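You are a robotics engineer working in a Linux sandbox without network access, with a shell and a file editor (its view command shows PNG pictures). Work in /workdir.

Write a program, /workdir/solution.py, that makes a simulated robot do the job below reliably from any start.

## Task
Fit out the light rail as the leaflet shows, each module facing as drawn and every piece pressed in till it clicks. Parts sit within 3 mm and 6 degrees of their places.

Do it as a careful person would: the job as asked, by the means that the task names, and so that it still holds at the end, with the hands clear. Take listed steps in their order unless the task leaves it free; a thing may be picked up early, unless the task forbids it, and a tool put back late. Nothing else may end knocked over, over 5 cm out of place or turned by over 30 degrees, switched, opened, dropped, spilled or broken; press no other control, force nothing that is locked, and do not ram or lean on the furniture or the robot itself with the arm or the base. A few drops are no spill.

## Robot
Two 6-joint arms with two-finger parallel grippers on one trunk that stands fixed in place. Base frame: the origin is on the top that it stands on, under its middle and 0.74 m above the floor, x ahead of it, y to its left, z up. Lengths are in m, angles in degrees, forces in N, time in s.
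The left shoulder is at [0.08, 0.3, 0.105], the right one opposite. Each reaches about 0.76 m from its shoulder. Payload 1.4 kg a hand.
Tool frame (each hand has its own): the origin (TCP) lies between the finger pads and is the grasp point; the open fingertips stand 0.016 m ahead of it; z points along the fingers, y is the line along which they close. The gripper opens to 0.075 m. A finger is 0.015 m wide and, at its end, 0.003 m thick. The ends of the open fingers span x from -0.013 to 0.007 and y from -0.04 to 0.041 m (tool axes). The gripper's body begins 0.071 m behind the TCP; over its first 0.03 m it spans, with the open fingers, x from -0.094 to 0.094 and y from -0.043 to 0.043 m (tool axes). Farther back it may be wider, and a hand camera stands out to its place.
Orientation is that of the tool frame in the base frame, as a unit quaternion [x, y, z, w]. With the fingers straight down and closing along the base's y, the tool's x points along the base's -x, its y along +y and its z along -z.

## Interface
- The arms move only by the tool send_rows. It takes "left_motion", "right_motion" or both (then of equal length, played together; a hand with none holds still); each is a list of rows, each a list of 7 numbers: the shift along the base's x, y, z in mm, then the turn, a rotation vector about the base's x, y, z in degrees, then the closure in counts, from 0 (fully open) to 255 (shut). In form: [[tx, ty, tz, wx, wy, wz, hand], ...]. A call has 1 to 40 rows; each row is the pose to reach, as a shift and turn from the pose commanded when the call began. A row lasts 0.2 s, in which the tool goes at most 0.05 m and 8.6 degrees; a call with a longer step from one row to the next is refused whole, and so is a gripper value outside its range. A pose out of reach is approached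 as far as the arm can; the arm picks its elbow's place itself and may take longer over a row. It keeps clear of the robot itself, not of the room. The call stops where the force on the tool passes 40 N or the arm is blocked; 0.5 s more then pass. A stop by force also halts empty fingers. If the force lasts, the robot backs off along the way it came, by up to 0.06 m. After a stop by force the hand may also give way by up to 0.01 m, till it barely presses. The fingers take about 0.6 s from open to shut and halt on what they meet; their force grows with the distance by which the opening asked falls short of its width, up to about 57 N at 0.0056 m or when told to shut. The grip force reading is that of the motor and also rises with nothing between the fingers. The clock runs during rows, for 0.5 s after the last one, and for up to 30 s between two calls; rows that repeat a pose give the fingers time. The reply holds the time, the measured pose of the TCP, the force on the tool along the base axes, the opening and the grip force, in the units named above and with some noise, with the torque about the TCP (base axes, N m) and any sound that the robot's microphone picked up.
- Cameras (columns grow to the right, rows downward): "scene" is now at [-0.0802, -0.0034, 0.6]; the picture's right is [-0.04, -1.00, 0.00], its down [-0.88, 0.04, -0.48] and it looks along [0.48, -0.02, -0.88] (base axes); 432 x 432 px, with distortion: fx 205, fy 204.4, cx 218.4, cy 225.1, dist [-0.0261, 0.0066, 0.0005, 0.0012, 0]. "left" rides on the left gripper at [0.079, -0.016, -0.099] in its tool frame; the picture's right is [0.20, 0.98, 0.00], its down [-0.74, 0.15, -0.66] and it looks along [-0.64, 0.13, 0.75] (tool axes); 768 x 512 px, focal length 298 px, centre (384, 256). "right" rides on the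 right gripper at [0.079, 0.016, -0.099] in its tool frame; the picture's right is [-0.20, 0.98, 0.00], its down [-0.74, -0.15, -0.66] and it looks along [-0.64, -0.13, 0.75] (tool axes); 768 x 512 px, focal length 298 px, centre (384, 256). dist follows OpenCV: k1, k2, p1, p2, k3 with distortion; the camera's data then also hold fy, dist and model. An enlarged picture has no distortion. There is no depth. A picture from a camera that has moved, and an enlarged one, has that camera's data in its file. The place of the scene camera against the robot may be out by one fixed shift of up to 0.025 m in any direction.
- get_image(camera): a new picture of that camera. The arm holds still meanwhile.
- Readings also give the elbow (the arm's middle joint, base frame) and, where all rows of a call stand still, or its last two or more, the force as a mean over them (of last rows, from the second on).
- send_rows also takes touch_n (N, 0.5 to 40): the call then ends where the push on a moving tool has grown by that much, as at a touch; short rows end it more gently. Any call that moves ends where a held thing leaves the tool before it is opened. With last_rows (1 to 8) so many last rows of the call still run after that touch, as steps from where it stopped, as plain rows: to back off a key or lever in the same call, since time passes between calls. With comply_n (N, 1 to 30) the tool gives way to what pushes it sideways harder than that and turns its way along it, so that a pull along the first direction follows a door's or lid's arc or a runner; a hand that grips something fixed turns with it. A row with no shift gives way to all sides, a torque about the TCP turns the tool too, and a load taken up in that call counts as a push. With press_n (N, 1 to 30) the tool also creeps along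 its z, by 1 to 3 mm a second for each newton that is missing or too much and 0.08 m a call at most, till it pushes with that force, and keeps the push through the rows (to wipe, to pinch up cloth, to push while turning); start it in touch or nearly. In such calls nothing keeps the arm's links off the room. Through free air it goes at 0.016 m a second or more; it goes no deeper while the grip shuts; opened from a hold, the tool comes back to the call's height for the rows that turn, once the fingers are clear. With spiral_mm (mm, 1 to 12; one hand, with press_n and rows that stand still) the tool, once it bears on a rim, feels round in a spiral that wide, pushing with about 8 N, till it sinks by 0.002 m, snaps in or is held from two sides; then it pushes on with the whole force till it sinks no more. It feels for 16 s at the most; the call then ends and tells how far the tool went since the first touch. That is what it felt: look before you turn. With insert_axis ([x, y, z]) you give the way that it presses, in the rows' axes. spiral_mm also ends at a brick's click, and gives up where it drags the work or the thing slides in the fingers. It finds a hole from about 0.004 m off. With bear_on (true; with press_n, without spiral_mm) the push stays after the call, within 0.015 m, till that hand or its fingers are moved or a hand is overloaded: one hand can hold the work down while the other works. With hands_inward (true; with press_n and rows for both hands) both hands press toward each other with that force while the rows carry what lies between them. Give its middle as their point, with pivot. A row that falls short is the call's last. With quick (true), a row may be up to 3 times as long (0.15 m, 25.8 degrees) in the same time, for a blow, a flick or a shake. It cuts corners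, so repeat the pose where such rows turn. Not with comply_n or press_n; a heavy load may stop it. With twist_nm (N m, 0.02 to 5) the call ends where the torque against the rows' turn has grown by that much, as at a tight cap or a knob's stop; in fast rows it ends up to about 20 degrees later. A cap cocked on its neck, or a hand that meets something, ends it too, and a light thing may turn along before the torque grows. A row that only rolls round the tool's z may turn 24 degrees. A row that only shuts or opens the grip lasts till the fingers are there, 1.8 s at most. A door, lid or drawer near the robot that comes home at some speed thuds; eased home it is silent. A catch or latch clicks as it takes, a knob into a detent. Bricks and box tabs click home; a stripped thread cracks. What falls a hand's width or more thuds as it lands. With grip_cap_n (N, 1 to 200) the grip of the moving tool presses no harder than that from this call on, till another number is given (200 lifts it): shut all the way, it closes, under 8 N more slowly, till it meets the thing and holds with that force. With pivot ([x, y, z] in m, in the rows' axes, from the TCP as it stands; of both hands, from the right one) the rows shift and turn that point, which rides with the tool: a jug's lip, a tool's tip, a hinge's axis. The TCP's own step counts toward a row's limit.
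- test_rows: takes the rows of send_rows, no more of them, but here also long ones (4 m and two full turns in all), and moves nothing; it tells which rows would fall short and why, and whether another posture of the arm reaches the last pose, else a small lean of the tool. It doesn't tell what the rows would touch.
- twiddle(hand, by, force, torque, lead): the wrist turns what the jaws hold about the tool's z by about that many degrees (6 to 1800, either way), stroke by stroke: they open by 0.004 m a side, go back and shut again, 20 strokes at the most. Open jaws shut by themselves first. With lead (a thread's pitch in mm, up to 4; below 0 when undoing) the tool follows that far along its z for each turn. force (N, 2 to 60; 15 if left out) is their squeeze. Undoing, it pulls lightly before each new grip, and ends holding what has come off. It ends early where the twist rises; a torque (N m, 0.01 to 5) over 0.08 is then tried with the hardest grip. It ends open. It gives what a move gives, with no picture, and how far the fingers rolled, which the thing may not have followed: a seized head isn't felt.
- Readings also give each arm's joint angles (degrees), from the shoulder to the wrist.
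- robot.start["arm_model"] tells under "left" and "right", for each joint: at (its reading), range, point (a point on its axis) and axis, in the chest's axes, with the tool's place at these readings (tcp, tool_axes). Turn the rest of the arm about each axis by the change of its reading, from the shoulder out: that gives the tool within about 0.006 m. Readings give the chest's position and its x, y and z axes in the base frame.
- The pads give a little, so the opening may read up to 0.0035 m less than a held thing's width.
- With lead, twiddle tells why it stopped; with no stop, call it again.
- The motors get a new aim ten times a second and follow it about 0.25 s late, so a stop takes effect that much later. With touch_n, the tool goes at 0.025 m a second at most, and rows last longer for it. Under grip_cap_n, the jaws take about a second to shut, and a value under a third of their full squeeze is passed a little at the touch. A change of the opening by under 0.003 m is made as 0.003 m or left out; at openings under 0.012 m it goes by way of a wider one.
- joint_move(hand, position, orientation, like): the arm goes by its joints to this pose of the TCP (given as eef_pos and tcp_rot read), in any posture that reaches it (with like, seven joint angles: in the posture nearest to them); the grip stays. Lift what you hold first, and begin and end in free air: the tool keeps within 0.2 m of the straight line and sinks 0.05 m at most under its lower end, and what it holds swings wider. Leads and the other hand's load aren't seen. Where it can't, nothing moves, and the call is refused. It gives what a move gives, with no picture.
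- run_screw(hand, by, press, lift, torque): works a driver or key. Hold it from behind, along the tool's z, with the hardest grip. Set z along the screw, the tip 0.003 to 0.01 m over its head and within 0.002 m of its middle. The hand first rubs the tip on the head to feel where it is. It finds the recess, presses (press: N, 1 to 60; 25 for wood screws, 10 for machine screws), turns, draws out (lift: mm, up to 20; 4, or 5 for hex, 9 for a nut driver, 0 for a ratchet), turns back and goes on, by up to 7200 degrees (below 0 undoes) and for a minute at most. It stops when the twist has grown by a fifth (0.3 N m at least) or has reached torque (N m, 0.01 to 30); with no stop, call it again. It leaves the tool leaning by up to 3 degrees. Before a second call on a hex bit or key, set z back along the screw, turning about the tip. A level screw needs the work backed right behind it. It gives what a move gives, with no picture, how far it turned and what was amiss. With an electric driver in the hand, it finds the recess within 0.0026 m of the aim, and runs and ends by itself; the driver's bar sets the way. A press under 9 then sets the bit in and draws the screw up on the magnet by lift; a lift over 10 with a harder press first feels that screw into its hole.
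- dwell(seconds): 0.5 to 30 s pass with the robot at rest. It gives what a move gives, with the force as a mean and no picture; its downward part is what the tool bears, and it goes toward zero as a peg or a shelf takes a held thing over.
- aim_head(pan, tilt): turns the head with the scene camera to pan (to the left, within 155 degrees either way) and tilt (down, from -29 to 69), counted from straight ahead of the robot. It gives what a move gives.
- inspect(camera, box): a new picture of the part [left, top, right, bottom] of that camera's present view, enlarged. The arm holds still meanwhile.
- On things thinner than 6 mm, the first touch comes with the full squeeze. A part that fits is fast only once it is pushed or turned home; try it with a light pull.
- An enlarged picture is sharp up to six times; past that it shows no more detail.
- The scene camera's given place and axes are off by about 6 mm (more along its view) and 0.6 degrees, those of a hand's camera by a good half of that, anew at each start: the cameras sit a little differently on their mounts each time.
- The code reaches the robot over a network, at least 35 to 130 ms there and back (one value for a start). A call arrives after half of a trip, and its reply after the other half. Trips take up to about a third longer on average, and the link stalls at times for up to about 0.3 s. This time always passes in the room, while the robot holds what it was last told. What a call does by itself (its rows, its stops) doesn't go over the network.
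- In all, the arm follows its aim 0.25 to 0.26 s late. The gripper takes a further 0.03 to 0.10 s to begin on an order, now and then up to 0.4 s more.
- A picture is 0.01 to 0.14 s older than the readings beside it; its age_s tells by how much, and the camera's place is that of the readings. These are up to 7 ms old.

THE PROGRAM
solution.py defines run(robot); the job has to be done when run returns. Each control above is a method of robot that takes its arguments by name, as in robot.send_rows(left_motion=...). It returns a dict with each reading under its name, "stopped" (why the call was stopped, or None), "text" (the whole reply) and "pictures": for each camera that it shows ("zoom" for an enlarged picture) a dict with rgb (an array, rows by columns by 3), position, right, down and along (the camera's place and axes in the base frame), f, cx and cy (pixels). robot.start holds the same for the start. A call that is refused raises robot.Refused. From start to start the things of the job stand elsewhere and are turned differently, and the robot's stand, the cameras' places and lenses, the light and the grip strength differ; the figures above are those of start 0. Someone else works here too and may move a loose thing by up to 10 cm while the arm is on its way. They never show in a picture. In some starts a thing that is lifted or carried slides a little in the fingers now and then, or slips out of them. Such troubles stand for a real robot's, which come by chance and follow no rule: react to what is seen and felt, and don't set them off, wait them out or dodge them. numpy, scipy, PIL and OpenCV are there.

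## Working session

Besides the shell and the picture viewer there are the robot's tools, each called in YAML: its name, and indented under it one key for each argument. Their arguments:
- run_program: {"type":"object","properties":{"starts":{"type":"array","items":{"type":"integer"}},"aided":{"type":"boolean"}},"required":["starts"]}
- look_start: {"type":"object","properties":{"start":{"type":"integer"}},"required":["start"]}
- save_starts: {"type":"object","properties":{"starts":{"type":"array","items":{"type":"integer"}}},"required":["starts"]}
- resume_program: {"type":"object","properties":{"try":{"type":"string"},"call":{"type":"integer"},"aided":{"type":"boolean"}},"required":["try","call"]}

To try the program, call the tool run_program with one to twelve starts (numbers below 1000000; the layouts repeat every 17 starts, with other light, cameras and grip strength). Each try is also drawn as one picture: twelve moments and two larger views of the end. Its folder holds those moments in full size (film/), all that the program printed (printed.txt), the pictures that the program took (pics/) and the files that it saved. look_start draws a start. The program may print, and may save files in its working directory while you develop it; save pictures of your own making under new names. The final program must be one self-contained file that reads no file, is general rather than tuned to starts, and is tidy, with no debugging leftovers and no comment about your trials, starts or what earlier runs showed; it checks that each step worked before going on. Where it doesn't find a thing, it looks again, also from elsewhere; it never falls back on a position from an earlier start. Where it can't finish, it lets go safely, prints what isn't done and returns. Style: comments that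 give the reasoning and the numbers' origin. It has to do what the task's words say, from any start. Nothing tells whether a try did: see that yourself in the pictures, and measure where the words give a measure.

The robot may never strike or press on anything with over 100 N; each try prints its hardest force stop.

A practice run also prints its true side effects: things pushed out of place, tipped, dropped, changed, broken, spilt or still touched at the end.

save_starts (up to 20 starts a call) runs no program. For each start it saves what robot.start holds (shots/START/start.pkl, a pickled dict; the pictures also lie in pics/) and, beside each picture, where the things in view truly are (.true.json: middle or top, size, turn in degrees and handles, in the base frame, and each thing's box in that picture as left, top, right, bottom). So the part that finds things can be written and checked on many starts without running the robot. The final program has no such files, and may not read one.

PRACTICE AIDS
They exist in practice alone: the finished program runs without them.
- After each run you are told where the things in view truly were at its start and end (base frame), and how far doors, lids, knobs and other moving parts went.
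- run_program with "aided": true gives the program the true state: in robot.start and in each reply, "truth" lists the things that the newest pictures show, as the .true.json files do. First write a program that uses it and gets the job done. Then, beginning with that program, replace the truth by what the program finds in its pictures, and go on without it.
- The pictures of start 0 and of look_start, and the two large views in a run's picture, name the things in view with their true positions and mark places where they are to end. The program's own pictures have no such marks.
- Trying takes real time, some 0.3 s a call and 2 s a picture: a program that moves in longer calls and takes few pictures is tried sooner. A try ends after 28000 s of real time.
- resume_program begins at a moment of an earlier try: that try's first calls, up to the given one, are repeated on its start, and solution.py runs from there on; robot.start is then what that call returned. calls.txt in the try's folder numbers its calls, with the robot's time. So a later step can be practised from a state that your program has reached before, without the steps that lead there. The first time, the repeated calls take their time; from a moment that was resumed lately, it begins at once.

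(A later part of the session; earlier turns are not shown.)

```bash
cd /workdir && grep -n -i "leaflet" solution.py | head -100; cat leafrep.py; cat leafmove.py
```

```text
1:"""Fits out the light rail: the feed, five light modules and two end caps, as the leaflet shows.
3:1. The head's camera surveys the bench for the leaflet, the rail and the parts. Each hand's camera
6:2. For each part in the leaflet's order, a close look tells which way round it lies. A planner picks
185:# The leaflet's frame is under the middle of its stand; the board faces -y and leans back.
188:# What the leaflet shows, in the order of its steps: name, colour, slot counted from the arrow's
373:class Leaflet:
374:    """The leaflet on its stand, which the arms have to keep clear of."""
375:    name, colour = "leaflet", None
921:PARKED = np.array([50.0, -8, 68, 80, 0, 0])                # the hand is then above the leaflet's top
1253:def guess_leaflet(pictures):
1256:    sheets = (Leaflet.board @ pose(turn(0, 90)), norm(Leaflet.up) / 2), (np.eye(4), -BOARD_FOOT[1])
1473:            # Round the trunk or the leaflet, other corners are needed.
1724:        self.rail, self.leaflet = Rail(self.parts), Leaflet()
1736:        return [box for thing in (*self.parts, self.rail, self.leaflet)
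1957:        The hands stay above the leaflet's top, so these are safe before anything is known."""
1968:            board = self.leaflet.boxes(self.leaflet.spot.T) if self.leaflet.spot else []
1983:        """Finds the leaflet, the rail and the parts."""
1992:            if not self.leaflet.spot:
1993:                self.find_leaflet(views)
1996:            if self.leaflet.spot and self.rail.spot:
2000:        for picture in pictures if self.leaflet.spot else []:
2001:            self.sight(picture, self.leaflet, frame=Leaflet.board)
2011:    def find_leaflet(self, pictures):
2012:        T = guess_leaflet(pictures)
2014:            self.leaflet.spot = Spot(self.estimate, flat(*T[:2, 3], heading(T[:3, 0])), 25, 4)
2029:        leaflet if the arm's links come near that."""
2034:            if self.leaflet.spot and norm(self.leaflet.spot.T[:3, 3] - arm.foot[:3, 3]) < 0.45:
2035:                targets.append((self.leaflet, Leaflet.board, self.leaflet.edges(None).table()["at"]))
2109:        self.pushes_left = 2      # of the leaflet: its middle then ends within 4 cm and 18 degrees
2177:        if self.pushes_left and Planner(world, part, world.leaflet, *loose[:3]).plan():
2178:            self.push_leaflet()
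2183:    def push_leaflet(self):
2186:        world, leaflet, before = self.world, self.world.leaflet, self.world.leaflet.spot.T
2191:        touching = pose(turns, BOARD_FOOT + 0.13 * leaflet.up + 0.18 * end * X) @ shift(z=-TIP)
2197:            raise Setback("the leaflet is in the way and can't be reached")
2202:        leaflet.spot = Spot(world.estimate, after, 10, 3)
2205:        world.sight(world.look(arm), leaflet, frame=Leaflet.board)
2207:        world.sight(world.masked(world.head.look_at(after[:3, 3], 0.25)), leaflet, frame=Leaflet.board)
# python leafrep.py RUN stop : estimated against true leaflet, and the clearance along each travel
exec(open('/workdir/dev.py').read())
LEVEL=0;tilt=lambda T:0
fake=Fake('/workdir/runs/'+sys.argv[1],int(sys.argv[2]));W=[]
tl=[t for t in fake.start['truth'] if 'leaf' in t['name']][0]
oi=World.__init__
def i(s,r): oi(s,r);W.append(s)
World.__init__=i
ot=Arm.travel
def parts(arm,q,boxes):
    fr=arm_frames(arm.foot,q);sets=[placed(T,b) for T,b in zip(fr,LINK_BALLS)]+[placed(fr[-1],np.vstack(hand_balls(arm.side,arm.opening)))]
    return np.array([[(box_distance(S[...,:3],*b)-S[...,3]).min(1) for b in boxes] for S in sets])
def t(s,corners,**k):
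    w=W[0]
    if w.leaflet.spot and w.surveyed and s.side=='left':
        E=w.leaflet.spot.T;yaw=tl['yaw']+round((heading(E[:3,0])-tl['yaw'])/90)*90;Tr=flat(*tl['centre'][:2],yaw)
        q=np.vstack([np.linspace(a,b,30) for a,b in zip([s.q,*corners],corners)])
        print(fake.k,'est-true',fmt(gap(Tr,E)),'sig',np.sqrt(np.diag(w.estimate.cover)[w.leaflet.spot.index]).round(4),'foot',fmt(gap(FEET['left'],s.foot)))
        for nm,T in(('est',E),('true',Tr)):
            P=parts(s,q,w.leaflet.boxes(T));n=np.unravel_index(P.argmin(),P.shape)
            print('   ',nm,'by link',(P.min((1,2))*1000).round(),'box',n[1],'at',n[2],'of',len(q),q[n[2]].round())
    return ot(s,corners,**k)
Arm.travel=t
try: run(fake)
except Diverged as e: print(e)
# python leafmove.py 04 : every true move of the leaflet in the recorded runs
import pickle,sys,glob,numpy as np
for d in sorted(sum([glob.glob('/workdir/runs/%s*'%a) for a in sys.argv[1:]],[])):
    k=int(d.split('start')[1])%17
    try: f=open(d+'/replay.pkl','rb')
    except OSError: continue
    last=None;n=-1;out=[];seen=0
    while True:
        try: name,a,r=pickle.load(f)
        except Exception: break
        n+='refused' not in r
        for t in r.get('truth',[]):
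            if 'leaflet' in t['name']:
                now=np.r_[t['centre'][:2],t['yaw']];seen=n
                if last is not None and (np.hypot(*(now-last)[:2])>0.0015 or abs(now-last)[2]>1.1): out.append('%d:%.0fmm/%.0f%s'%(n,1000*np.hypot(*(now-last)[:2]),(now-last)[2],'(push)' if r.get('left_gripper_width',1)<0.003 else ''))
                last=now
    if out or k==1: print(d.split('/')[-1],'layout',k,out,'last seen',seen,'of',n)
```

```bash
cd /workdir && sed -n 180,200p solution.py; sed -n 370,420p solution.py; sed -n 1245,1300p solution.py; sed -n 1715,2065p solution.py
```

```text
DIVIDERS = np.r_[-0.212, PITCH * np.arange(-3, 4), 0.212]
RAIL_END, WALL_IN, WALL_OUT = 0.2135, 0.0205, 0.0232
FLOOR, COPPER_TOP, DIVIDER_TOP, WALL_TOP = 0.007, 0.0074, 0.0126, 0.016
SCREWS = [np.array([x, y, 0.006]) for x in (-0.124, 0.124) for y in (-0.033, 0.033)]
LABEL = np.array([[-0.181, -WALL_OUT, 0.002], [-0.153, -WALL_OUT, 0.0125]])
# The leaflet's frame is under the middle of its stand; the board faces -y and leans back.
BOARD_FOOT, BOARD_TOP, BOARD_HALF = np.array([0, -0.0965, 0]), np.array([0, 0.045, 0.265]), 0.21

# What the leaflet shows, in the order of its steps: name, colour, slot counted from the arrow's
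# end. The feed's socket and every display are toward that end; the caps' ribs are up.
BUILD = [("feed module", "grey", 1), ("green module", "green", 2), ("red module", "red", 3),
         ("white module", "white", 4), ("yellow module", "yellow", 5),
         ("purple module", "purple", 6), ("first end cap", "dark", 0),
         ("second end cap", "dark", 7)]


class Edges:
    """Points on the edges that a thing shows: where, the way along the edge, the way out of the
    colour that it bounds, how deep that colour is, and whether the edge is part of the outline."""

    def __init__(self):
        return [body] + feet


class Leaflet:
    """The leaflet on its stand, which the arms have to keep clear of."""
    name, colour = "leaflet", None
    up = BOARD_TOP - BOARD_FOOT
    board = pose(turn(0, -heading(up[[2, 1]])), (BOARD_FOOT + BOARD_TOP) / 2)

    def __init__(self):
        self.spot = None

    def edges(self, eye):
        e = Edges()
        for s, middle in ((-1, BOARD_FOOT), (1, BOARD_TOP)):
            across = s * BOARD_HALF * X
            e.add(line(middle - across, middle + across, 40), X, s * unit(self.up), "pale", 0.005)
            e.add(line(BOARD_FOOT + across, BOARD_TOP + across, 30), unit(self.up), s * X, "pale", 0.005)
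            e.add(line(BOARD_FOOT + across, across - BOARD_FOOT, 20), Y, s * X, "pale", 0.005)
        e.add(line(-BOARD_HALF * X, BOARD_HALF * X, 40) - BOARD_FOOT, X, Y, "pale", 0.005)
        return e

    def screens(self, T):
        return self.boxes(T)[:1]

    def boxes(self, T):
        """The board, and the stand behind it as steps under the board."""
        boxes = [(T @ self.board, np.array([BOARD_HALF, 0.004, norm(self.up) / 2]))]
        for share in (0.05, 0.45, 0.85):
            _, front, top = BOARD_FOOT + share * self.up
            half = np.array([BOARD_HALF, (-BOARD_FOOT[1] - front) / 2, top / 2])
            boxes.append((T @ shift(0, front + half[1], half[2]), half))
        return boxes


# ------------------------------------------------------------------ the robot's own shape
# Taken from pictures of the hand and the trunk. A finger is a wedge; each of its sections gives
# z, the least and the greatest x, and the thickness, in the tool's frame.

TIP = 0.016
FINGER = np.array([[TIP, -0.006, 0.006, 0.003], [0.0, -0.017, 0.007, 0.006],
                   [-0.025, -0.042, 0.008, 0.013], [-0.049, -0.088, 0.009, 0.026],
                   [-0.062, -0.094, 0.009, 0.030]])
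PALM = np.array([[x, y, z] for x in (-0.094, 0.009) for y in (-0.047, 0.047)
                 for z in (-0.062, -0.085)])
FULL_OPENING = 0.075


class Fingers:
    """The outline of the fingers' ends as the hand's camera has it, fitted to many pictures."""
    name, colour = "fingers", None
        tints.append(tint[bright & (bench < 0.1)])
    floor = np.nanmedian(np.concatenate(tints))
    for eye, rays, bench, tint, bright in views:
        worth = np.nan_to_num(bright * (1 - bench) * (2 * ramp(tint / floor, 1.08, 1.2) - 1) - bench)
        telling = abs(worth) > 0.3
        yield eye[None].astype(np.float32), rays[telling].astype(np.float32), worth[telling]


def guess_leaflet(pictures):
    """The pose at which the board and its foot cover the most paper and the least bench and floor."""
    views = list(paper_rays(pictures))
    sheets = (Leaflet.board @ pose(turn(0, 90)), norm(Leaflet.up) / 2), (np.eye(4), -BOARD_FOOT[1])

    def score(poses, step=1):
        total = 0
        for eye, rays, worth in views:
            hit = False
            for sheet, half in sheets:
                T = inv(poses @ sheet).astype(np.float32)
                start, way = apply(T, eye), T[:, :3, :3] @ rays[::step].T
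                far = -start[..., 2] / (way[:, 2] + 1e-9)
                hit = hit | ((far > 0) & (abs(start[..., 0] + far * way[:, 0]) < BOARD_HALF)
                             & (abs(start[..., 1] + far * way[:, 1]) < half))
            total += step * (hit @ worth[::step])
        return total

    spots = GRID[::9, ::9].reshape(-1, 3)
    spots = spots[on_grid(smoothed(from_above(pictures, "bench", 0), 0.5), spots) > 0.05]
    seeds = [flat(spots[:, 0], spots[:, 1], yaw) for yaw in range(0, 360, 15)]
    seeds = np.array([poses[np.argmax(score(poses, 6))] for poses in seeds])
    cover, basin = variance([25, 25, 6], [0.01, 0.01, 7]), variance(60, 25)
    found = np.array([evolve(lambda poses, _: score(poses, 2) / 4, T, cover, basin)
                      for T in seeds[np.argsort(-score(seeds, 6))[:8]]])
    scores = score(found)
    return found[np.argmax(scores)] if scores.max() > 40 else None


def guess_rail(pictures, rail, bench_top, blockers):
    """First a strip of copper and white with bench on both sides, then the pattern along it."""
    copper, white, bench = (from_above(pictures, c, FLOOR) for c in ("copper", "white", "bench"))
    copper, white = smoothed(copper, 0.02), smoothed(white, 0.02)
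    strip = np.sqrt(np.minimum(copper, 0.25) * white) * ramp(smoothed(bench, 0.12), 0.1, 0.3)
    strip *= smoothed(bench_top, 0.07) > 0.99        # in warm light, the floor beside the bench has both colours
    seeds = GRID.reshape(-1, 3)[np.argsort(-strip.ravel())[:240:4]]
    poses = flat(seeds[:, :1], seeds[:, 1:2], np.arange(0, 180, 2)).reshape(-1, 1, 4, 4)
    poses = (poses @ pose(t=np.outer(np.arange(-0.18, 0.19, 0.03), X))).reshape(-1, 4, 4)
    middle = apply(poses, line(-0.19 * X, 0.19 * X, 16))
    score = np.nansum(on_grid(strip, middle) - 0.3 * on_grid(bench, middle), 1)
    T = poses[np.argmax(score)]
    views = [(picture, visible_edges(rail, T, picture, blockers)) for picture in pictures]
    views = [view for view in views if likeness(*view, T[None])[1][0] > 20]

    def match(poses, progress):
        blur = round(1.2 * (1 - progress))
        return sum(likeness(*view, poses, blur)[0] for view in views)


class World:
    """The robot, the things, and what is known of where they are."""

    def __init__(self, robot):
        self.link, self.estimate = Link(robot), Estimate()
        self.head = Head(self.link, self.estimate)
        self.arms = [Arm(self.link, self.estimate, side) for side in SIDE]
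        self.parts = [Part(*entry) for entry in BUILD]
        self.rail, self.leaflet = Rail(self.parts), Leaflet()
        self.bench, self.surveyed, self.draw = None, False, np.random.default_rng(0)

    def other(self, arm):
        return self.arms[arm is self.arms[0]]

    def where(self, thing):
        if thing in self.rail.fitted():
            return self.rail.spot.T @ thing.in_rail
        return thing.spot.T if thing.spot else None

    def boxes(self, *but):
        return [box for thing in (*self.parts, self.rail, self.leaflet)
                if thing not in but and self.where(thing) is not None
                for box in thing.boxes(self.where(thing))]

    def held(self):
        """The part that is in a hand, if any. The arms take turns, so there is never a second."""
        return next((part for part in self.parts if isinstance(part.spot, Hold)), None)

    def missing(self):
        return [part for part in self.parts if self.where(part) is None]

    # -------------------------------------------------------------- moving about

    def go(self, arm, q):
        """Takes an arm to these joint angles by a clear way, with the other arm out of it."""
        if abs(q - arm.q).max() < 2:
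            return
        if abs(q - arm.parked).max() > 0:
            self.park(self.other(arm))
        part = self.held()
        load = part.balls(part.spot.in_tool()) if part and part.spot.arm is arm else None
        corners = Room(self, arm, part).route(arm.q, q, arm.opening, load)
        if corners is None:
            raise Setback(f"the {arm.side} arm has no clear way")
        arm.travel(corners)

    def park(self, *arms):
        for arm in arms:
            self.go(arm, arm.parked)

    def viewpoint(self, point, distance, facing=Z, cone=70):
        """The arm and the joint angles for a good view of a point from about this way, within so
        many degrees, and from that distance or as near as can be."""
        draw, best = self.draw, (None, None, np.inf)
        ways = unit(draw.normal(size=(6000, 3)) * cone / 70 + facing + 0.7 * Z * cone / 70)
        ways = ways[(ways[:, 2] > 0.45) & (ways @ facing > np.cos(np.radians(cone)))]
        far = distance * np.exp(draw.uniform(0, 1.2, len(ways)))
        right = unit(np.cross(ways, draw.normal(size=ways.shape)))
        # The fingers fill the lower half of the picture, so the point goes in the upper one.
        cameras = (pose(np.stack([right, np.cross(right, ways), -ways], -1), point + far[:, None] * ways)
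                   @ pose(turn(0, -20)))
        hiding = [box for box in self.boxes() if box_distance(point, *box) > 0.006]
        for arm in self.arms:
            q = inverse(arm.foot, cameras @ inv(arm.mount))
            costs = 2 * np.log(far / distance) - np.log(ways @ facing) + abs(q - arm.q).max(1) / 300
            costs += 0.5 * (not self.other(arm).is_parked)
            costs += draw.uniform(0, 0.3, len(q))          # so a second look is from elsewhere
            k = np.flatnonzero(arm.slack(q) > 4)
            k = k[np.argsort(costs[k])[:150]]
            if len(k):
                room = Room(self, arm)
                k = k[room.clearance(q[k], arm.opening) > 0.035]
            for n in k:
                # The robot is blanked out of pictures, so it mustn't be close behind the point either.
                sight_line = balls(line(point + 0.015 * Z - 0.15 * ways[n], cameras[n, :3, 3], 40), 0)
                near = point + 0.012 * CORNERS * [1, 1, 0.3] + 0.008 * facing
                if (costs[n] < best[2] and not behind(near, cameras[n, :3, 3], hiding).any() and
                        ball_distance(sight_line, np.vstack([room.balls, placed(arm.foot, FOOT_BALLS)])).min() > 0.01):
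                    best = arm, q[n], costs[n]
        return best[:2]

    def view(self, *target):
        """A hand's picture of a point, or None."""
        arm, q = self.viewpoint(*target)
        if arm:
            self.go(arm, q)
            return self.look(arm)

    # -------------------------------------------------------------- looking

    def masked(self, picture):
        """Blanks out the robot, with a margin for what is still unknown of the camera's place."""
        shift_doubt = self.estimate.cover[self.head.shift_errors, self.head.shift_errors].max() ** 0.5
        margin = 0.004 + shift_doubt * (picture.camera is self.head)
        picture.hide_balls(TRUNK_BALLS, margin)
        for arm in self.arms:
            body = arm.balls(arm.q, arm.opening)
            picture.hide_balls(body[(norm(body[:, :3] - picture.eye) > 0.21) | (picture.camera is not arm)], margin)
            picture.fill_box(picture.hidden, arm.foot, FOOT_PLATE + [margin, margin, 0])
        if self.rail.spot:
            T, half = self.rail.boxes(self.rail.spot.T)[0]
            for x in np.linspace(-0.9, 0.9, 10) * half[0]:
                picture.fill_box(picture.rail, T @ shift(x), half * [0.1, 1, 1] + 0.002)
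        return picture

    def look(self, arm):
        return self.masked(arm.look())

    def sweep(self):
        return [self.masked(picture) for picture in self.head.sweep()]

    def sight(self, picture, thing, **options):
        """A surprise may be due to a part's having shifted, and else to the arm's errors."""
        hiding = self.boxes(thing, *self.rail.fitted() if thing is self.rail else ())
        # An edge that lies close beside a held part's outline would be taken for that.
        hiding += [(part.spot.T, part.half + 0.002) for part in [self.held()] if part not in (None, thing)]
        changes = thing.spot.shifts() if thing in self.parts else [(thing.spot.index, 0)]
        if picture.camera in self.arms and isinstance(thing.spot, Spot):
            index, sigma = changes[-1]
            changes.append((np.r_[index, picture.camera.joint_errors], np.r_[sigma + 0 * index, [0.8] * 6]))
        return sight(self.estimate, picture, thing, hiding, changes, **options)

    def lose(self, part):
        part.last_seen, part.spot = part.spot.T[:3, 3], None
        part.sought = part.way_known = False

    def confirm(self, picture, part):
        """Looks whether a loose part lies as expected, or flipped if that may be."""
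        first = part.spot.first
        for flip in FLIPS[:1 if part.way_known or part.is_cap else 4]:
            part.spot.first = first @ flip
            if self.sight(picture, part):
                return
        self.lose(part)
        raise Setback(f"the {part.name} isn't where it was")

    def close_up(self, part, top, facing, cone):
        """An enlarged picture of a part from about this way, or None."""
        picture = self.view(apply(top, part.half * Z), 0.15, facing, cone) if facing[2] > -0.3 else None
        if picture:
            self.confirm(picture, part)
            return self.masked(picture.camera.look_at(part.spot.T[:3, 3], norm(part.half) + 0.008))

    def find_display(self, part):
        """Turns a module's frame to agree with what its top shows. Tells whether that was clear.
        If the face taken for its top is plain, the opposite one is looked at."""
        for _ in range(2):
            close = self.close_up(part, part.spot.T, part.spot.T[:3, 2], 50)
            if close is None:
                return False
            fits = [Fit([close], part, part.spot.T @ flip, variance(1, 1), self.boxes(part)) for flip in FLIPS]
            evidence = np.array([fit.count - fit.misses for fit in fits])
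            part.spot.first = part.spot.first @ FLIPS[np.argmax(evidence)]
            if (evidence > evidence.max() - 20).sum() == 1:       # the top has some 60 edge points
                return True
        return False

    def find_ribs(self, part):
        """Turns a cap's frame so that the ribs are on its top. They are on one of two opposite
        faces, and are sought till they are seen, or else are on the one that isn't seen plain.
        Tells whether either face could be seen."""
        sides = [(flip, unit((part.spot.T @ flip)[:3, :3] @ (Z + s * X))) for flip in FLIPS[::2] for s in (-0.8, 0.8)]
        plain = None
        for flip, facing in sorted(sides, key=lambda side: -side[1][2]):
            close = None if flip is plain else self.close_up(part, part.spot.T @ flip, facing, 28)
            verdict = close and ribbed(close, part.spot.T @ flip, self.boxes(part))
            if verdict:
                part.spot.first = part.spot.first @ flip
                return True
            plain = plain if verdict is None else flip
        if plain is not None:
            part.spot.first = part.spot.first @ plain @ FLIPS[2]
        return plain is not None

    def confirm_around(self, picture, point, *but):
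        """Someone may have moved a part from nearby into the hand's way. That shows as bare bench
        where the part was."""
        for part in self.parts:
            if part not in but and isinstance(part.spot, Spot) and norm(part.spot.T[:3, 3] - point) < 0.2:
                P = apply(part.spot.T, 0.6 * part.half * CORNERS)
                bench = picture.read("bench", P)[~behind(P, picture.eye, self.boxes(part))]
                if np.nansum(bench) > 1.5:
                    self.confirm(picture, part)

    def refind(self, part):
        """Searches for a part that has been moved or has fallen."""
        part.sought, examined = True, []
        for point in self.suspects(part):
            if all(norm(point - other) > 0.025 for other in examined):
                examined.append(point)
                if self.examine(part, point):
                    return
        raise Setback(f"the {part.name} can't be found")

    def suspects(self, part):
        """Yields places where it may be: near where it was last, anywhere on the bench, on the rail,
        where it doesn't show as a patch, and where the head can't see."""
        def spotted(pictures):
            return [point for point, _ in patches(pictures, part, self.boxes(), self.bench)]

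        self.park(*self.arms)
        yield from spotted([self.masked(self.head.look_at(part.last_seen, 0.2))])
        self.park(*self.arms)
        pictures = self.sweep()
        yield from spotted(pictures)
        picture = self.view(part.last_seen * [1, 1, 0] + 0.04 * Z, 0.25)
        yield from spotted([picture] if picture else [])
        along = apply(self.rail.spot.T, line((-0.23, 0, 0.04), (0.23, 0, 0.04), 21))
        colour = on_grid(smoothed(from_above(pictures, part.colour, 0.035), 0.025), along)
        yield from along[np.argsort(norm(along - part.last_seen) - colour)][:21 if part.colour in NEUTRAL else 4]
        for views in self.lookouts(pictures):
            yield from spotted(views)

    def examine(self, part, point):
        """Looks from two sides whether a part is near a point, in whatever way it may lie there."""
        pictures, aside = [], 0.5 * turn(2, self.draw.uniform(0, 360)) @ X
        for facing in (unit(Z + aside), unit(Z - aside)):
            picture = self.view(point, 0.2, facing, 25) or self.view(point, 0.2)
            if picture:
                self.sight(picture, self.rail)
                pictures.append(self.masked(picture.camera.look_at(point, 0.07)))
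        fits = match_fallen(pictures, part, point, self.boxes()) if pictures else []
        agreeing = sum(fit.count for fit in fits)
        if agreeing < max(60, 2.5 * sum(fit.misses for fit in fits)):
            return False
        T = max(fits, key=lambda fit: fit.count - fit.misses).T
        # Its height is less sure than its tilt, and away from other things it can only be on the bench.
        room, off = self.room_at(T), gap(part.laid_flat(T), T)
        level = norm(off[3:]) < np.radians(5) and norm(off[:3]) < (0.005 if room < 0.03 else 0.015)
        part.spot = Spot(self.estimate, part.laid_flat(T) if level else T, 10, 5, level)
        if room < -0.002 or not any([self.sight(picture, part, guess=fit.T, cover=variance(1.5, 2))
                                     for picture, fit in zip(pictures, fits)]):
            part.spot = None
        return part.spot is not None

    def room_at(self, T):
        """How far a pose's origin is from the nearest known thing."""
        return min(box_distance(T[:3, 3], *box) for box in self.boxes())

    def lookouts(self, pictures):
        """Yields views from high up, first those that show the most of what the pictures don't.
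        The hands stay above the leaflet's top, so these are safe before anything is known."""
        points = GRID[::4, ::4][(self.bench * (REACH < 0.75))[::4, ::4] > 0] + 0.015 * Z
        choices = [(arm, q) for arm in self.arms for q in self.high_postures(arm, range(-140, 61, 40), (-100, 0, 100))]
        wanted = np.ones(len(points))

        def gain(arm, q):
            camera = forward(arm.foot, q) @ arm.mount
            clear = ~behind(points, camera[:3, 3], self.boxes())
            return (wanted * clear * view_quality(apply(inv(camera), points))).sum()

        for _ in range(min(len(choices), 10)):
            board = self.leaflet.boxes(self.leaflet.spot.T) if self.leaflet.spot else []
            for picture in pictures:
                shown = np.isfinite(picture.read("bench", points[:, None] + 0.02 * CORNERS[::2])).all(1)
                wanted[shown & ~behind(points, picture.eye, board)] *= 0.1
            arm, q = choices.pop(np.argmax([gain(*choice) for choice in choices]))
            self.go(arm, q)
            pictures = [self.look(arm)]
            yield pictures

    def high_postures(self, arm, swings, rolls):
        """The parked posture, swung and rolled by these angles, where there is room for that."""
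        q = np.array([arm.parked + [swing * SIDE[arm.side], 0, 0, 0, 0, roll] for swing in swings for roll in rolls])
        return q[Room(self, arm).clearance(q, FULL_OPENING) > 0.015]

    def survey(self):
        """Finds the leaflet, the rail and the parts."""
        # The arms hide other parts of the bench once they are up. They rise within their own
        # planes and draw back as they do, so they meet nothing.
        pictures = self.sweep()
        for arm in self.arms:
            arm.travel([np.r_[arm.q[0], arm.parked[1:]], arm.parked])
        pictures += self.sweep()
        self.bench = bench_map(pictures)
        for views in itertools.chain([pictures], self.lookouts(pictures)):
            if not self.leaflet.spot:
                self.find_leaflet(views)
            if not self.rail.spot:
                self.find_rail(views)
            if self.leaflet.spot and self.rail.spot:
                break
        if not self.rail.spot:
            raise Setback("the rail can't be found")
        for picture in pictures if self.leaflet.spot else []:
            self.sight(picture, self.leaflet, frame=Leaflet.board)
        self.find_parts(pictures)
        self.calibrate()
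        for views in self.lookouts(pictures) if self.missing() else []:
            self.find_parts(views)
            if not self.missing():
                break
        self.find_arrow()
        self.surveyed = True

    def find_leaflet(self, pictures):
        T = guess_leaflet(pictures)
        if T is not None:
            self.leaflet.spot = Spot(self.estimate, flat(*T[:2, 3], heading(T[:3, 0])), 25, 4)

    def find_rail(self, pictures):
        T = guess_rail(pictures, self.rail, self.bench, self.boxes())
        if T is None:
            return
        self.rail.spot = Spot(self.estimate, flat(*T[:2, 3], heading(T[:3, 0])), 50, 3)
        shown = [likeness(picture, visible_edges(self.rail, T, picture, self.boxes(self.rail)), T[None])[1][0]
                 for picture in pictures]
        best = pictures[np.argmax(shown)]
        if not self.sight(best, self.rail, guess=T, cover=variance([4, 3, 4], [1, 0.7, 0.7])):
            self.rail.spot = None

    def calibrate(self):
        """Each hand looks at the rail from high up, which shows its joints' errors, and then at the
        leaflet if the arm's links come near that."""
        for arm in self.arms:
            high = self.high_postures(arm, range(-130, 31, 10), range(-105, 106, 15))
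            eyes = inv(forward(arm.foot, high) @ arm.mount)
            targets = [(self.rail, np.eye(4), line(-0.21 * X, 0.21 * X, 15))]
            if self.leaflet.spot and norm(self.leaflet.spot.T[:3, 3] - arm.foot[:3, 3]) < 0.45:
                targets.append((self.leaflet, Leaflet.board, self.leaflet.edges(None).table()["at"]))
            tried, mount_known = np.zeros(len(high)), False
            for thing, frame, points in targets:
                shown, sightings = view_quality(apply(eyes, apply(thing.spot.T, points))).sum(1), []
                while sum(sightings) < 2 and len(sightings) < 4:
                    q = high[np.argmax(shown * (1 - tried))]
                    tried = np.maximum(tried, ramp(abs(high - q).max(1), 100, 0) * 0.7)
                    self.go(arm, q)
                    mount_known = mount_known or arm.sight_fingers()
                    sightings.append(bool(self.sight(self.look(arm), thing, frame=frame)))

    def find_arrow(self):
        """Turns the rail's frame so that the yellow arrow is where that frame has it. It is on one
        of two places, and is sought till it is seen, or else is on the one that isn't seen bare."""
        warmth = {}
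        for distance, way in itertools.product((0.2, 0.13, 0.3), (0, 180)):
            value = self.wall_warmth(pose(turn(2, way)), distance)
            if value is not None:
                warmth[way] = value
            # The label reads over 0.7 and the bare wall under 0.15.
            labelled, bare = max(warmth.values(), default=0) > 0.5, min(warmth.values(), default=1) < 0.2
            if labelled or (bare and way == 180 and len(warmth) == 1):
                break
        if not warmth:
            raise Setback("the rail's arrow can't be seen")
        if warmth.get(180, 0.25) > warmth.get(0, 0.25):
            self.rail.spot.first = self.rail.spot.first @ pose(turn(2, 180))

    def wall_warmth(self, way, distance):
        """How warm the wall's colour is where the label would be with the rail turned this way: near
        1 for the label, and near 0 for the bare wall, which mirrors the bench. None if it isn't seen."""
```

```bash
cd /workdir && sed -n 420,915p solution.py
```

```text
    name, colour = "fingers", None

    def __init__(self, opening):
        self.opening = opening

    def edges(self, eye):
        e = Edges()
        for ends, out, n in (([(5.9, 3.2, 14), (6.9, 6.7, -10)], Y, 12),       # the back
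                             ([(5.9, 0.5, 16.2), (5.9, 2, 16.2)], Z, 2),       # the tip
                             ([(4.4, 0, 16), (-5, 0, 16)], Z, 6),              # the pad's end
                             ([(-8.7, 0, 12), (-21.9, 0, -4)], -X, 8)):        # its slanted side
            for mirror in ([1, 1, 1], [1, -1, 1]):
                a, b = (np.array(ends) / 1000 + self.opening / 2 * Y) * mirror
                e.add(line(a, b, n), unit(b - a), out * mirror, "dark", 0.0012)
        return e

    def screens(self, T):
        return []


def balls(points, radius):
    return np.c_[points, np.full(len(points), radius)]


def placed(T, some):
    radii = np.broadcast_to(some[:, 3:], T.shape[:-2] + (len(some), 1))
    return np.concatenate([apply(T, some[:, :3]), radii], -1)


def hand_balls(side, opening):
    """The hand as balls (x, y, z, radius) in the tool's frame: fingers first, then its bulk."""
    fingers = []
    for z in (0.0145, 0.009, 0.002, -0.008, -0.02, -0.035, -0.056):
        low, high, thick = (np.interp(-z, -FINGER[:, 0], FINGER[:, k]) for k in (1, 2, 3))
        radius = min(thick / 2, 0.008)
        for x in np.linspace(low + radius, high - radius, 3):
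            fingers += [(x, s * (opening / 2 + thick - radius), z, radius) for s in (-1, 1)]
    y = -0.018 * SIDE[side]
    bulk = [balls([(x, y, -0.076) for x in (-0.082, -0.044, -0.006) for y in (-0.034, 0, 0.034)],
                  0.015),
            balls(line((-0.044, 0, -0.085), (-0.044, 0, -0.19), 3), 0.034),
            balls(line((-0.015, 0, -0.115), (0.08, y, -0.11), 4), 0.009),
            balls([(0.088, y, -0.11)], 0.017)]
    return np.array(fingers), np.vstack(bulk)


LINK_BALLS = [balls(line((0, 0, 0.02), (0, 0, 0.24), 10), 0.029 + 0.011 * np.linspace(-1, 1, 10) ** 2),
              np.vstack([balls([(0, 0, 0), (0.02, 0, 0.05)], 0.055),
                         balls(line((0.04, 0, 0.06), (0.27, 0, 0.06), 5), 0.043)]),
              balls([(0.04, 0, -0.03), (0.045, 0, -0.074), (0.075, 0, -0.074)], 0.037)]
TRUNK_BALLS = np.vstack([balls([(0, 0, 0.012)], 0.058), balls([(0, 0, 0.07)], 0.045),
                         balls(line((0, 0, 0.09), (-0.16, 0, 0.56), 16), 0.026)])
FOOT_BALLS = balls(line((0, 0, 0), (0.015, 0, 0.13), 3), 0.052)
FOOT_PLATE = np.array([0.04, 0.102, 0.008])
FOOT_GUARD = np.array([0.033, 0.11, 0.064])       # the robot itself keeps its hands out of this box


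# ------------------------------------------------------------------ seeing
# Colours are told by ratios, which brightness and a mild colour cast leave alone. Each map goes
# from 0 to 1. Upright faces mirror the blue bench, so the neutral colours allow some blue; glare
# pales the others, so they go by hue.

def blueness(r, b):
    return (b - r) / (b + r + 20)


COLOURS = {
    "bench": lambda r, g, b: (ramp(blueness(r, b), 0.25, 0.42) * ramp(g / (r + 5), 1.0, 1.3)
                              * ramp(b / (g + 5), 0.95, 1.15)),
    "copper": lambda r, g, b: (ramp(blueness(r, b), -0.18, -0.35) * ramp(g / (r + 5), 0.3, 0.42)
                               * ramp(g / (r + 5), 0.87, 0.77)),
    "white": lambda r, g, b: (ramp(np.minimum(r, b), 60, 140) * ramp(g / (r + 5), 0.75, 0.85)
                              * ramp(blueness(r, b), 0.35, 0.2)),
    "warm": lambda r, g, b: ramp(blueness(r, b), 0.05, -0.15),
    "dark": lambda r, g, b: ramp(np.maximum(r, g), 115, 80) * ramp(abs(blueness(r, b)), 0.42, 0.25),
    "shade": lambda r, g, b: ramp(np.maximum(r, g), 190, 60) * ramp(abs(blueness(r, b)), 0.42, 0.25),
    "drab": lambda r, g, b: ramp(np.maximum(r, g), 200, 160) * ramp(abs(blueness(r, b)), 0.42, 0.25),
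    "grey": lambda r, g, b: ramp(abs(blueness(r, b)), 0.35, 0.2) * ramp(g, 30, 60) * ramp(g, 225, 185),
    "red": lambda r, g, b: (ramp((r - np.maximum(g, b)) / (r + 30), 0.14, 0.28)
                            * ramp((g - b) / (abs(r - b) + 5), 0.34, 0.26)),
    "green": lambda r, g, b: ramp((g - np.maximum(r, b)) / (g + 30), 0.045, 0.15),
    "yellow": lambda r, g, b: ramp(blueness(r, b), -0.2, -0.38) * ramp(g / (r + 5), 0.62, 0.72),
    "purple": lambda r, g, b: (ramp((r - g) / (r + 30), 0.0, 0.1)
                               * ramp((b - g) / (b + 30), 0.04, 0.17)),
    "pale": lambda r, g, b: np.minimum(r, b) / 200,
    "light": lambda r, g, b: np.minimum(np.maximum(r, g) / 150, 1),
}
NEUTRAL = ("white", "grey", "dark")       # parts of these colours can be taken for each other at a glance


def sample(image, uv, outside=np.nan):
    """The image at the pixels uv. OpenCV wants them as a table with short rows."""
    n = uv.size // 2
    table = np.zeros((n // 256 + 1, 256, 2), np.float32)
    table.reshape(-1, 2)[:n] = uv.reshape(-1, 2)
    out = cv2.remap(image, table, None, cv2.INTER_LINEAR, borderMode=cv2.BORDER_CONSTANT,
                    borderValue=(outside,) * 3)
    return out.reshape(-1, *image.shape[2:])[:n].reshape(uv.shape[:-1] + image.shape[2:])


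class Picture:
    """An undistorted picture, the pose T of its camera, where the robot hides the view and where
    the rail is."""

    def __init__(self, data):
        rgb = data["rgb"].astype(np.float32)
        # Exposures differ by a quarter either way, so the bench's blue is brought to its usual 150.
        few = rgb[::6, ::6]
        blues = np.r_[few[COLOURS["bench"](*cv2.split(few)) > 0.8][:, 2], [150] * 200]
        self.rgb = rgb * np.float32(np.clip(150 / np.percentile(blues, 60), 0.8, 1.25))
        self.f, self.centre = data["f"], np.array([data["cx"], data["cy"]]) - 0.5
        axes = Rotation.from_matrix(np.c_[data["right"], data["down"], data["along"]])
        self.T = pose(axes.as_matrix(), data["position"])
        self.hidden, self.rail = np.zeros((2, *self.rgb.shape[:2]), np.float32)
        self.maps = {}

    @property
    def eye(self):
        return self.T[:3, 3]

    def pixels(self, P):
        C = (P - self.eye) @ self.T[:3, :3]
        return np.clip(self.centre + self.f * C[..., :2] / np.maximum(C[..., 2:], 1e-3), -9e3, 9e3)

    def hide_hull(self, P, margin):
        hull = cv2.convexHull(self.pixels(P).astype(np.int32))
        cv2.fillConvexPoly(self.hidden, hull, 1)
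        cv2.polylines(self.hidden, [hull], True, 1, max(1, round(2 * margin * self.f)))

    def fill_box(self, mask, T, half):
        """Marks the pixels of a box, or of as much of it as lies in front of the camera."""
        P = apply(T, half * np.mgrid[-1:1:5j, -1:1:5j, -1:1:5j].reshape(3, -1).T)
        P = P[unit(P - self.eye) @ self.T[:3, 2] > 0.15]
        if len(P):
            cv2.fillConvexPoly(mask, cv2.convexHull(self.pixels(P).astype(np.int32)), 1)

    def covered(self, boxes):
        mask = np.zeros_like(self.hidden)
        for T, half in boxes:
            self.fill_box(mask, T, half + 0.003)
        return mask

    def hide_balls(self, some, margin):
        for ball in some:
            way = ball[:3] - self.eye
            if unit(way) @ self.T[:3, 2] > 0.45:
                a = unit(np.cross(way, self.T[:3, 0]))
                rim = turn(2, np.arange(0, 360, 30))[:, :2, 0] @ [a, np.cross(unit(way), a)]
                self.hide_hull(ball[:3] + rim * (ball[3] + margin), 0)

    def hide_hand(self, tool, opening):
        for s in (-1, 1):
            rings = [[(x, s * (opening / 2 + y), z) for x in (low, high) for y in (0, thick)]
                     for z, low, high, thick in FINGER]
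            for a, b in zip(rings, rings[1:]):
                self.hide_hull(apply(tool, a + b), 0.01)
        self.hide_hull(apply(tool, PALM), 0.015)

    def map(self, colour, blur=0):
        """How much each pixel is of this colour; not a number where the robot hides it."""
        if (colour, blur) not in self.maps:
            m = COLOURS[colour](*cv2.split(cv2.GaussianBlur(self.rgb, (0, 0), 0.7)))
            m = cv2.GaussianBlur(m, (0, 0), blur) if blur else m
            self.maps[colour, blur] = np.where(self.hidden > 0, np.nan, m).astype(np.float32)
        return self.maps[colour, blur]

    def read(self, colour, P, blur=0):
        return sample(self.map(colour, blur), self.pixels(P))


def behind(P, eye, boxes):
    """Which of the points P some box hides from the eye. A box doesn't hide its own surface."""
    hit = np.zeros(len(P), bool)
    for T, half in boxes:
        start, way = apply(inv(T), eye), (P - eye) @ T[:3, :3] + 1e-12
        a, b = (-half - start) / way, (half - start) / way
        enter, leave = np.minimum(a, b).max(1), np.maximum(a, b).min(1)
        hit |= ((leave - enter) * norm(way) > 0.0015) & (enter < 1 - 0.002 / norm(way)) & (leave > 0)
    return hit


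def visible_edges(thing, T, picture, blockers):
    """The table of a thing's edges at the pose T, but for those that these boxes or it itself hide."""
    edges = thing.edges(apply(inv(T), picture.eye)).table()
    P = apply(T, edges["at"])
    keep = ~behind(P, picture.eye, blockers + thing.screens(T))
    # Against the white rail, a light outline is lost, and a dark one shows only by its darkness.
    against_rail = edges["outline"] & (sample(picture.rail, picture.pixels(P), 0) > 0)
    if thing.colour in ("white", "grey"):
        keep &= ~against_rail
    elif thing.colour == "dark":
        edges["colour"][against_rail] = "dark"
        if isinstance(thing.spot, Hold):        # the dark dividers would be taken for its long edges
            keep &= ~(against_rail & (edges["along"][:, 1] != 0))
    return {name: column[keep] for name, column in edges.items()}


def likeness(picture, edges, poses, blur=0, on_bench=True):
    """For each pose, the sum over the edges of how well their two sides match, and how many of the
    edges are in view. A loose thing's outline should have the bench outside it."""
    total, count = np.zeros(len(poses)), np.zeros(len(poses))
    for colour in set(edges["colour"]):
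        for outline in (False, True):
            k = (edges["colour"] == colour) & (edges["outline"] == outline)
            if k.any():
                at, out, depth = edges["at"][k], edges["out"][k], edges["depth"][k, None]
                inner = picture.read(colour, apply(poses, at - out * depth), blur)
                beyond = apply(poses, at + out * np.maximum(depth, 0.0025 * outline))
                if outline and on_bench:
                    match = inner * picture.read("bench", beyond, blur)
                else:
                    match = inner - picture.read(colour, beyond, blur)
                total += np.nansum(match, 1)
                count += np.isfinite(match).sum(1)
    return total, count


def evolve(score, T, cover, basin):
    """The best pose near T, given its covariance. A match shows only within its basin, so poses are
    first strewn densely enough to hit it, and the best of them bred. Then a cloud narrows in."""
    draw, firmness = np.random.default_rng(0), np.linalg.inv(cover)

    def ranked(x, progress):
        return x[np.argsort((x @ firmness * x).sum(1) - score(T @ nudge(x), progress))]

    def cloud(cover, n):
        return draw.normal(size=(n, 6)) @ np.linalg.cholesky(cover).T

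    mean, narrow = np.zeros(6), np.linalg.inv(firmness + np.linalg.inv(basin))
    cells = np.sqrt(np.linalg.det(cover) / np.linalg.det(narrow))
    if cells > 8:
        x = cloud(cover, int(np.clip(30 * cells, 400, 8000)))
        for width in (0.8, 0.6, 0.4):
            x = np.repeat(ranked(x, 0)[:40], 12, 0) + width * cloud(narrow, 480)
        mean = ranked(x, 0)[0]
    for progress in (0, 0.2, 0.4, 0.6, 0.8):
        best = ranked(np.vstack([mean, mean + cloud(narrow, 200)]), progress)[:20]
        mean, narrow = best.mean(0), 1.2 * np.cov(best.T) + 0.1 * narrow
    return T @ nudge(mean)


def search(picture, thing, T, cover, blockers, frame=None, on_bench=True):
    """Coarse fit by colours. The covariance is that of the given frame, else of T."""
    frame = T if frame is None else frame
    edges, rest = visible_edges(thing, T, picture, blockers), inv(frame) @ T
    if not len(edges["at"]):
        return T
    size = np.median(norm(apply(rest, edges["at"])))
    widest = min(cover[:3, :3].max() ** 0.5 / 2, 0.002) * picture.f / norm(frame[:3, 3] - picture.eye)

    def score(frames, progress):
        blur = round(widest * (1 - progress) ** 2)
        return np.concatenate([likeness(picture, edges, some @ rest, blur, on_bench)[0]
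                               for some in np.array_split(frames, 1 + len(frames) // 1000)])

    return evolve(score, frame, cover, variance(3, np.degrees(0.003 / size))) @ rest


def find_edges(picture, edges, T, reach):
    """Looks across each expected edge, up to reach pixels, for the sharpest step out of its colour.
    Gives the steps' pixels, the directions looked along, which were in view and which found."""
    P = apply(T, edges["at"])
    uv = picture.pixels(P)
    along, out = (picture.pixels(P + 1e-4 * edges[k] @ T[:3, :3].T) - uv for k in ("along", "out"))
    across = unit(along[:, ::-1] * [1, -1])
    across *= np.sign((across * out).sum(1))[:, None]
    offsets = np.arange(-reach - 2, reach + 2.1, 0.5)
    strip = uv[:, None] + across[:, None] * offsets[:, None]
    colour = np.zeros(strip.shape[:2])
    for name in set(edges["colour"]):
        k = edges["colour"] == name
        colour[k] = sample(picture.map(name), strip[k])
    rgb = sample(picture.rgb, strip, 0)
    step = norm(rgb[:, :-4] - rgb[:, 4:])
    before, here, after = step[:, 1:-3], step[:, 2:-2], step[:, 3:-1]
    leaves = np.clip(np.nan_to_num(colour[:, :-8] - colour[:, 8:]), 0, 0.6)
    gain = here * leaves * (here >= before) * (here >= after)
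    k = np.arange(len(P)), gain.argmax(1)
    peak = 0.25 * (before[k] - after[k]) / (before[k] - 2 * here[k] + after[k] - 1e-6)
    in_view = np.isfinite(colour).all(1) & ((P - picture.eye) @ picture.T[:3, 2] > 0.03)
    found = in_view & (gain[k] > 2.5)
    # No edge can show where a thing has its own colour behind it, as a cap has in the rail's floor.
    in_view &= found | ~((colour.min(1) > 0.5) & edges["outline"] & (sample(picture.rail, uv, 0) > 0))
    return uv + across * (offsets[k[1] + 4] + peak * found)[:, None], across, in_view, found


class Fit:
    """A thing's pose T, fitted to its edges in some pictures, starting from a pose with this
    covariance in the given frame. share is the part of the edges in view that agree with the result,
    count their number, and cover the covariance that remains."""

    def __init__(self, pictures, thing, T, cover, blockers, frame=None, reaches=(6, 4, 2.5, 1.5)):
        frame = T if frame is None else frame
        rest, x = inv(frame) @ T, np.zeros(6)
        for reach in reaches:
            now = frame @ nudge(x) @ rest
            views = []
            for picture in pictures:
                # An enlarged picture is searched over more of its pixels, though a smaller angle.
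                wide = reach * np.sqrt(max(picture.f / pictures[0].f, 1))
                edges = visible_edges(thing, now, picture, blockers)
                uv, across, in_view, found = find_edges(picture, edges, now, wide)
                views.append((picture, apply(rest, edges["at"][found]), uv[found], across[found],
                              edges["weight"][found], wide, in_view.sum()))
            for _ in range(4):
                F = frame @ nudge(x)
                # The first pose holds the fit back only till the edges have been picked out.
                H = np.linalg.inv(cover) / (9 if reach == reaches[-1] else 1)
                g, self.count = -H @ x, 0
                for picture, at, uv, across, weight, wide, _ in views:
                    P = apply(F, at)
                    miss = ((uv - picture.pixels(P)) * across).sum(1)
                    C = apply(inv(picture.T), P)
                    pull = np.c_[across, -(across * C[:, :2]).sum(1) / C[:, 2]] * picture.f / C[:, 2:]
                    pull = pull @ picture.T[:3, :3].T @ F[:3, :3]
                    J = np.c_[pull, np.cross(at, pull)]
                    w = weight ** 2 / (1 + (3 * miss / wide) ** 2)
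                    H, g = H + J.T @ (J * w[:, None]), g + J.T @ (w * miss)
                    self.count += int((abs(miss) < 0.6 * wide).sum())
                x = x + np.linalg.solve(H, g)
        self.T = frame @ nudge(x) @ rest
        self.misses = sum(view[-1] for view in views) - self.count
        self.share = self.count / max(self.count + self.misses, 1)
        self.cover = np.linalg.inv(H)


def ribbed(picture, T, blockers):
    """Whether a cap at T has its ribs on the face that is its top there; None if that doesn't show.
    The three ribs are 5 mm apart, and their flanks show as thin lines when seen from the side."""
    P = apply(T, np.stack(np.broadcast_arrays(np.arange(-90, 91)[:, None] * 1e-4,
                                              np.linspace(-0.011, 0.011, 88), CAP[2]), -1))
    x, _, z = unit(apply(inv(T), picture.eye) - CAP * Z)
    probes = P[::30, ::29].reshape(-1, 3)
    hidden = behind(probes, picture.eye, blockers) | np.isnan(picture.read("drab", probes))
    if abs(x) < 0.2 or z < 0.35 or hidden.any():
        return None
    strips = sample(picture.rgb, picture.pixels(P)).reshape(len(P), 4, -1).mean(-1)
    sharp, soft = (cv2.GaussianBlur(strips, (1, 0), 0, sigmaY=sigma) for sigma in (1.5, 8))
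    lines = abs(sharp - soft)
    peaks = cv2.dilate(lines, np.ones((7, 1))).mean(1)
    faintest = np.min([peaks[k:k + 41] for k in (20, 70, 120)], 0).max()
    # Grain alone gives lines of up to 2.5 times the median; ribs give over 10 times.
    return faintest > 5 * np.median(lines)


# ------------------------------------------------------------------ what is where
# The joint readings are off by degrees and the cameras by millimetres. One Kalman filter holds
# these errors together with the places of the things; every sighting of a thing that lies flat on
# the bench improves both.

class Estimate:
    """The filter: all unknowns x, and their covariance."""

    def __init__(self):
        self.x, self.cover = np.zeros(0), np.zeros((0, 0))

    def add(self, sigma, guess=0):
        """Takes in new unknowns and gives their indices."""
        self.x = np.r_[self.x, guess + np.zeros(len(sigma))]
        self.cover = block_diag(self.cover, np.diag(np.square(sigma)))
        return np.arange(len(self.x) - len(sigma), len(self.x))

    def loosen(self, index, sigma):
        """Allows that these unknowns have changed by so much."""
        self.cover = self.cover.copy()
        self.cover[index, index] += np.square(sigma)

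    @staticmethod
    def slope(model, index, x):
        """The pose that the model gives for x, and how it changes with x."""
        T, J = model(x), np.zeros((6, len(x)))
        J[:, index] = gap(T, np.array([model(x + 1e-5 * e) for e in np.eye(len(x))[index]])).T / 1e-5
        return T, J

    def doubt(self, model, index):
        """The covariance of a model's pose."""
        J = self.slope(model, index, self.x)[1]
        return J @ self.cover @ J.T

    def update(self, model, index, seen, cover):
        """Takes in a measured pose, unless it is over seven standard deviations off."""
        x = self.x
        for _ in range(3):
            T, J = self.slope(model, index, x)
            miss = gap(T, seen) + J @ (x - self.x)
            S = J @ self.cover @ J.T + cover
            gain = self.cover @ J.T @ np.linalg.inv(S)
            x = self.x + gain @ miss
        if miss @ np.linalg.solve(S, miss) > 7 ** 2:
            return False
        self.x, self.cover = x, self.cover - gain @ S @ gain.T
        return True


class Spot:
    """Where a thing lies: a first pose, and unknown corrections to it along the base's axes.
    Height and tilt are unknown only for a thing that isn't flat on the bench."""

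    def __init__(self, estimate, T, mm=50, degrees=15, level=True):
        self.estimate, self.first, self.level = estimate, T, level
        self.free = [0, 1, 5] if level else list(range(6))
        self.index = estimate.add(spread(mm, degrees)[self.free])

    def model(self, x):
        change = np.zeros(6)
        change[self.free] = x[self.index]
        return pose(nudge(change)[:3, :3] @ self.first[:3, :3], self.first[:3, 3] + change[:3])

    @property
    def T(self):
        return self.model(self.estimate.x)

    def shifts(self):
        """How much a loose thing may have been nudged, by degrees of surprise."""
        return [(self.index, spread(mm, degrees)[self.free]) for mm, degrees in ((0.1, 0.1), (6, 8))]


class Hold:
    """Where a part is in a hand. The flat pads centre and square it; between them it may lie
    anyhow, and slide. A cap is too plain to show how far it has turned there, so it is taken to
    be turned as it was when it was picked up."""
    level = False

    def __init__(self, arm, part):
        self.arm, self.estimate, in_tool = arm, arm.estimate, inv(arm.tool) @ part.spot.T
        self.plain, self.upset, self.least_width = part.is_cap, not part.spot.level, 2 * part.half.min()
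        across = np.argmax(abs(in_tool[1, :3]))
        way = in_tool[:3, across] * np.sign(in_tool[1, across])
        square = nudge(np.r_[0, 0, 0, np.cross(way, Y)])[:3, :3]
        self.middle, self.turned = in_tool[:3, 3] * [1, 0, 1], square @ in_tool[:3, :3]
        self.own = self.estimate.add(spread([1.2, 0.25, 1.2], [0.4, 0.4 if self.plain else 1.5, 0.4]))
        self.index = np.r_[self.own, arm.errors]

    def in_tool(self, x=None):
        x = self.estimate.x if x is None else x
        return pose(t=self.middle) @ nudge(x[self.own]) @ pose(self.turned)

    def model(self, x):
        return self.arm.model()(x) @ self.in_tool(x)

    @property
    def T(self):
        return self.model(self.estimate.x)

    @property
    def empty(self):
        """Whether the fingers are too near each other to have the part between them."""
        return self.arm.opening < self.least_width - 0.005

    @property
    def doubtful(self):
        """Whether a cap may have turned after all. Being short, it would snap in even 9 degrees askew."""
        return self.plain and (self.upset or norm(self.estimate.x[self.own[:3]]) > 0.003)

    def shifts(self):
        return [(self.own, spread([mm, 0.02, mm], [0.1, 0.05 if self.plain else degrees, 0.1]))
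                for mm, degrees in ((0.15, 0.3), (3, 6), (7, 20))]


def sight(estimate, picture, thing, blockers, changes, frame=np.eye(4), guess=None, cover=None):
    """Fits a thing near where it is expected, and tells the filter. While the fit is poor, it allows
    for ever greater changes, given as unknowns and their spread. The frame, given in the thing's own,
    is about the middle of what is seen of it. Tells whether the thing was there; None if too little of
    it would be in view."""
    def model(x):
        return inv(picture.model(x)) @ thing.spot.model(x) @ frame

    picture.T, T = picture.model(estimate.x), thing.spot.T if guess is None else guess
    least = 8 if isinstance(thing.spot, Hold) else 18 if thing.colour == "dark" else 30       # edge points
    if likeness(picture, visible_edges(thing, T, picture, blockers), T[None])[1][0] < least:
        return None
    index = np.unique(np.r_[picture.index, thing.spot.index])
    best, needed = None, 0.6
    for change in changes:
        trial = copy.copy(estimate)
        trial.loosen(*change)
        doubt = 2 * trial.doubt(model, index) + variance(0.7, 0.3) if cover is None else cover
        # Edges alone find a thing that is within a few pixels; colours have to bring it that near.
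        near = change is changes[0] and np.diag(doubt)[:3].max() < 0.0016 ** 2
        found = T if near else search(picture, thing, T, doubt, blockers, T @ frame, thing.spot.level)
        fit = Fit([picture], thing, found, np.diag(np.diag(doubt)), blockers, found @ frame)
        if change is not changes[0] and thing.colour and isinstance(thing.spot, Spot):
            needed = max(needed, 0.8)           # some edges of a loose part would also fit elsewhere
        if fit.share > needed and fit.count >= least and trial.update(
                model, index, inv(picture.T) @ fit.T @ frame, fit.cover + variance(0.1, 0.05)):
            best, needed = trial, fit.share + 0.05 + 3 / fit.count
        if needed > 0.88:
            break
    if best:
        estimate.x, estimate.cover = best.x, best.cover
        picture.T = picture.model(estimate.x)
    return best is not None


# ------------------------------------------------------------------ driving an arm
# A joint is a spring with friction: it stays behind its command by a dead band, and beyond that
```

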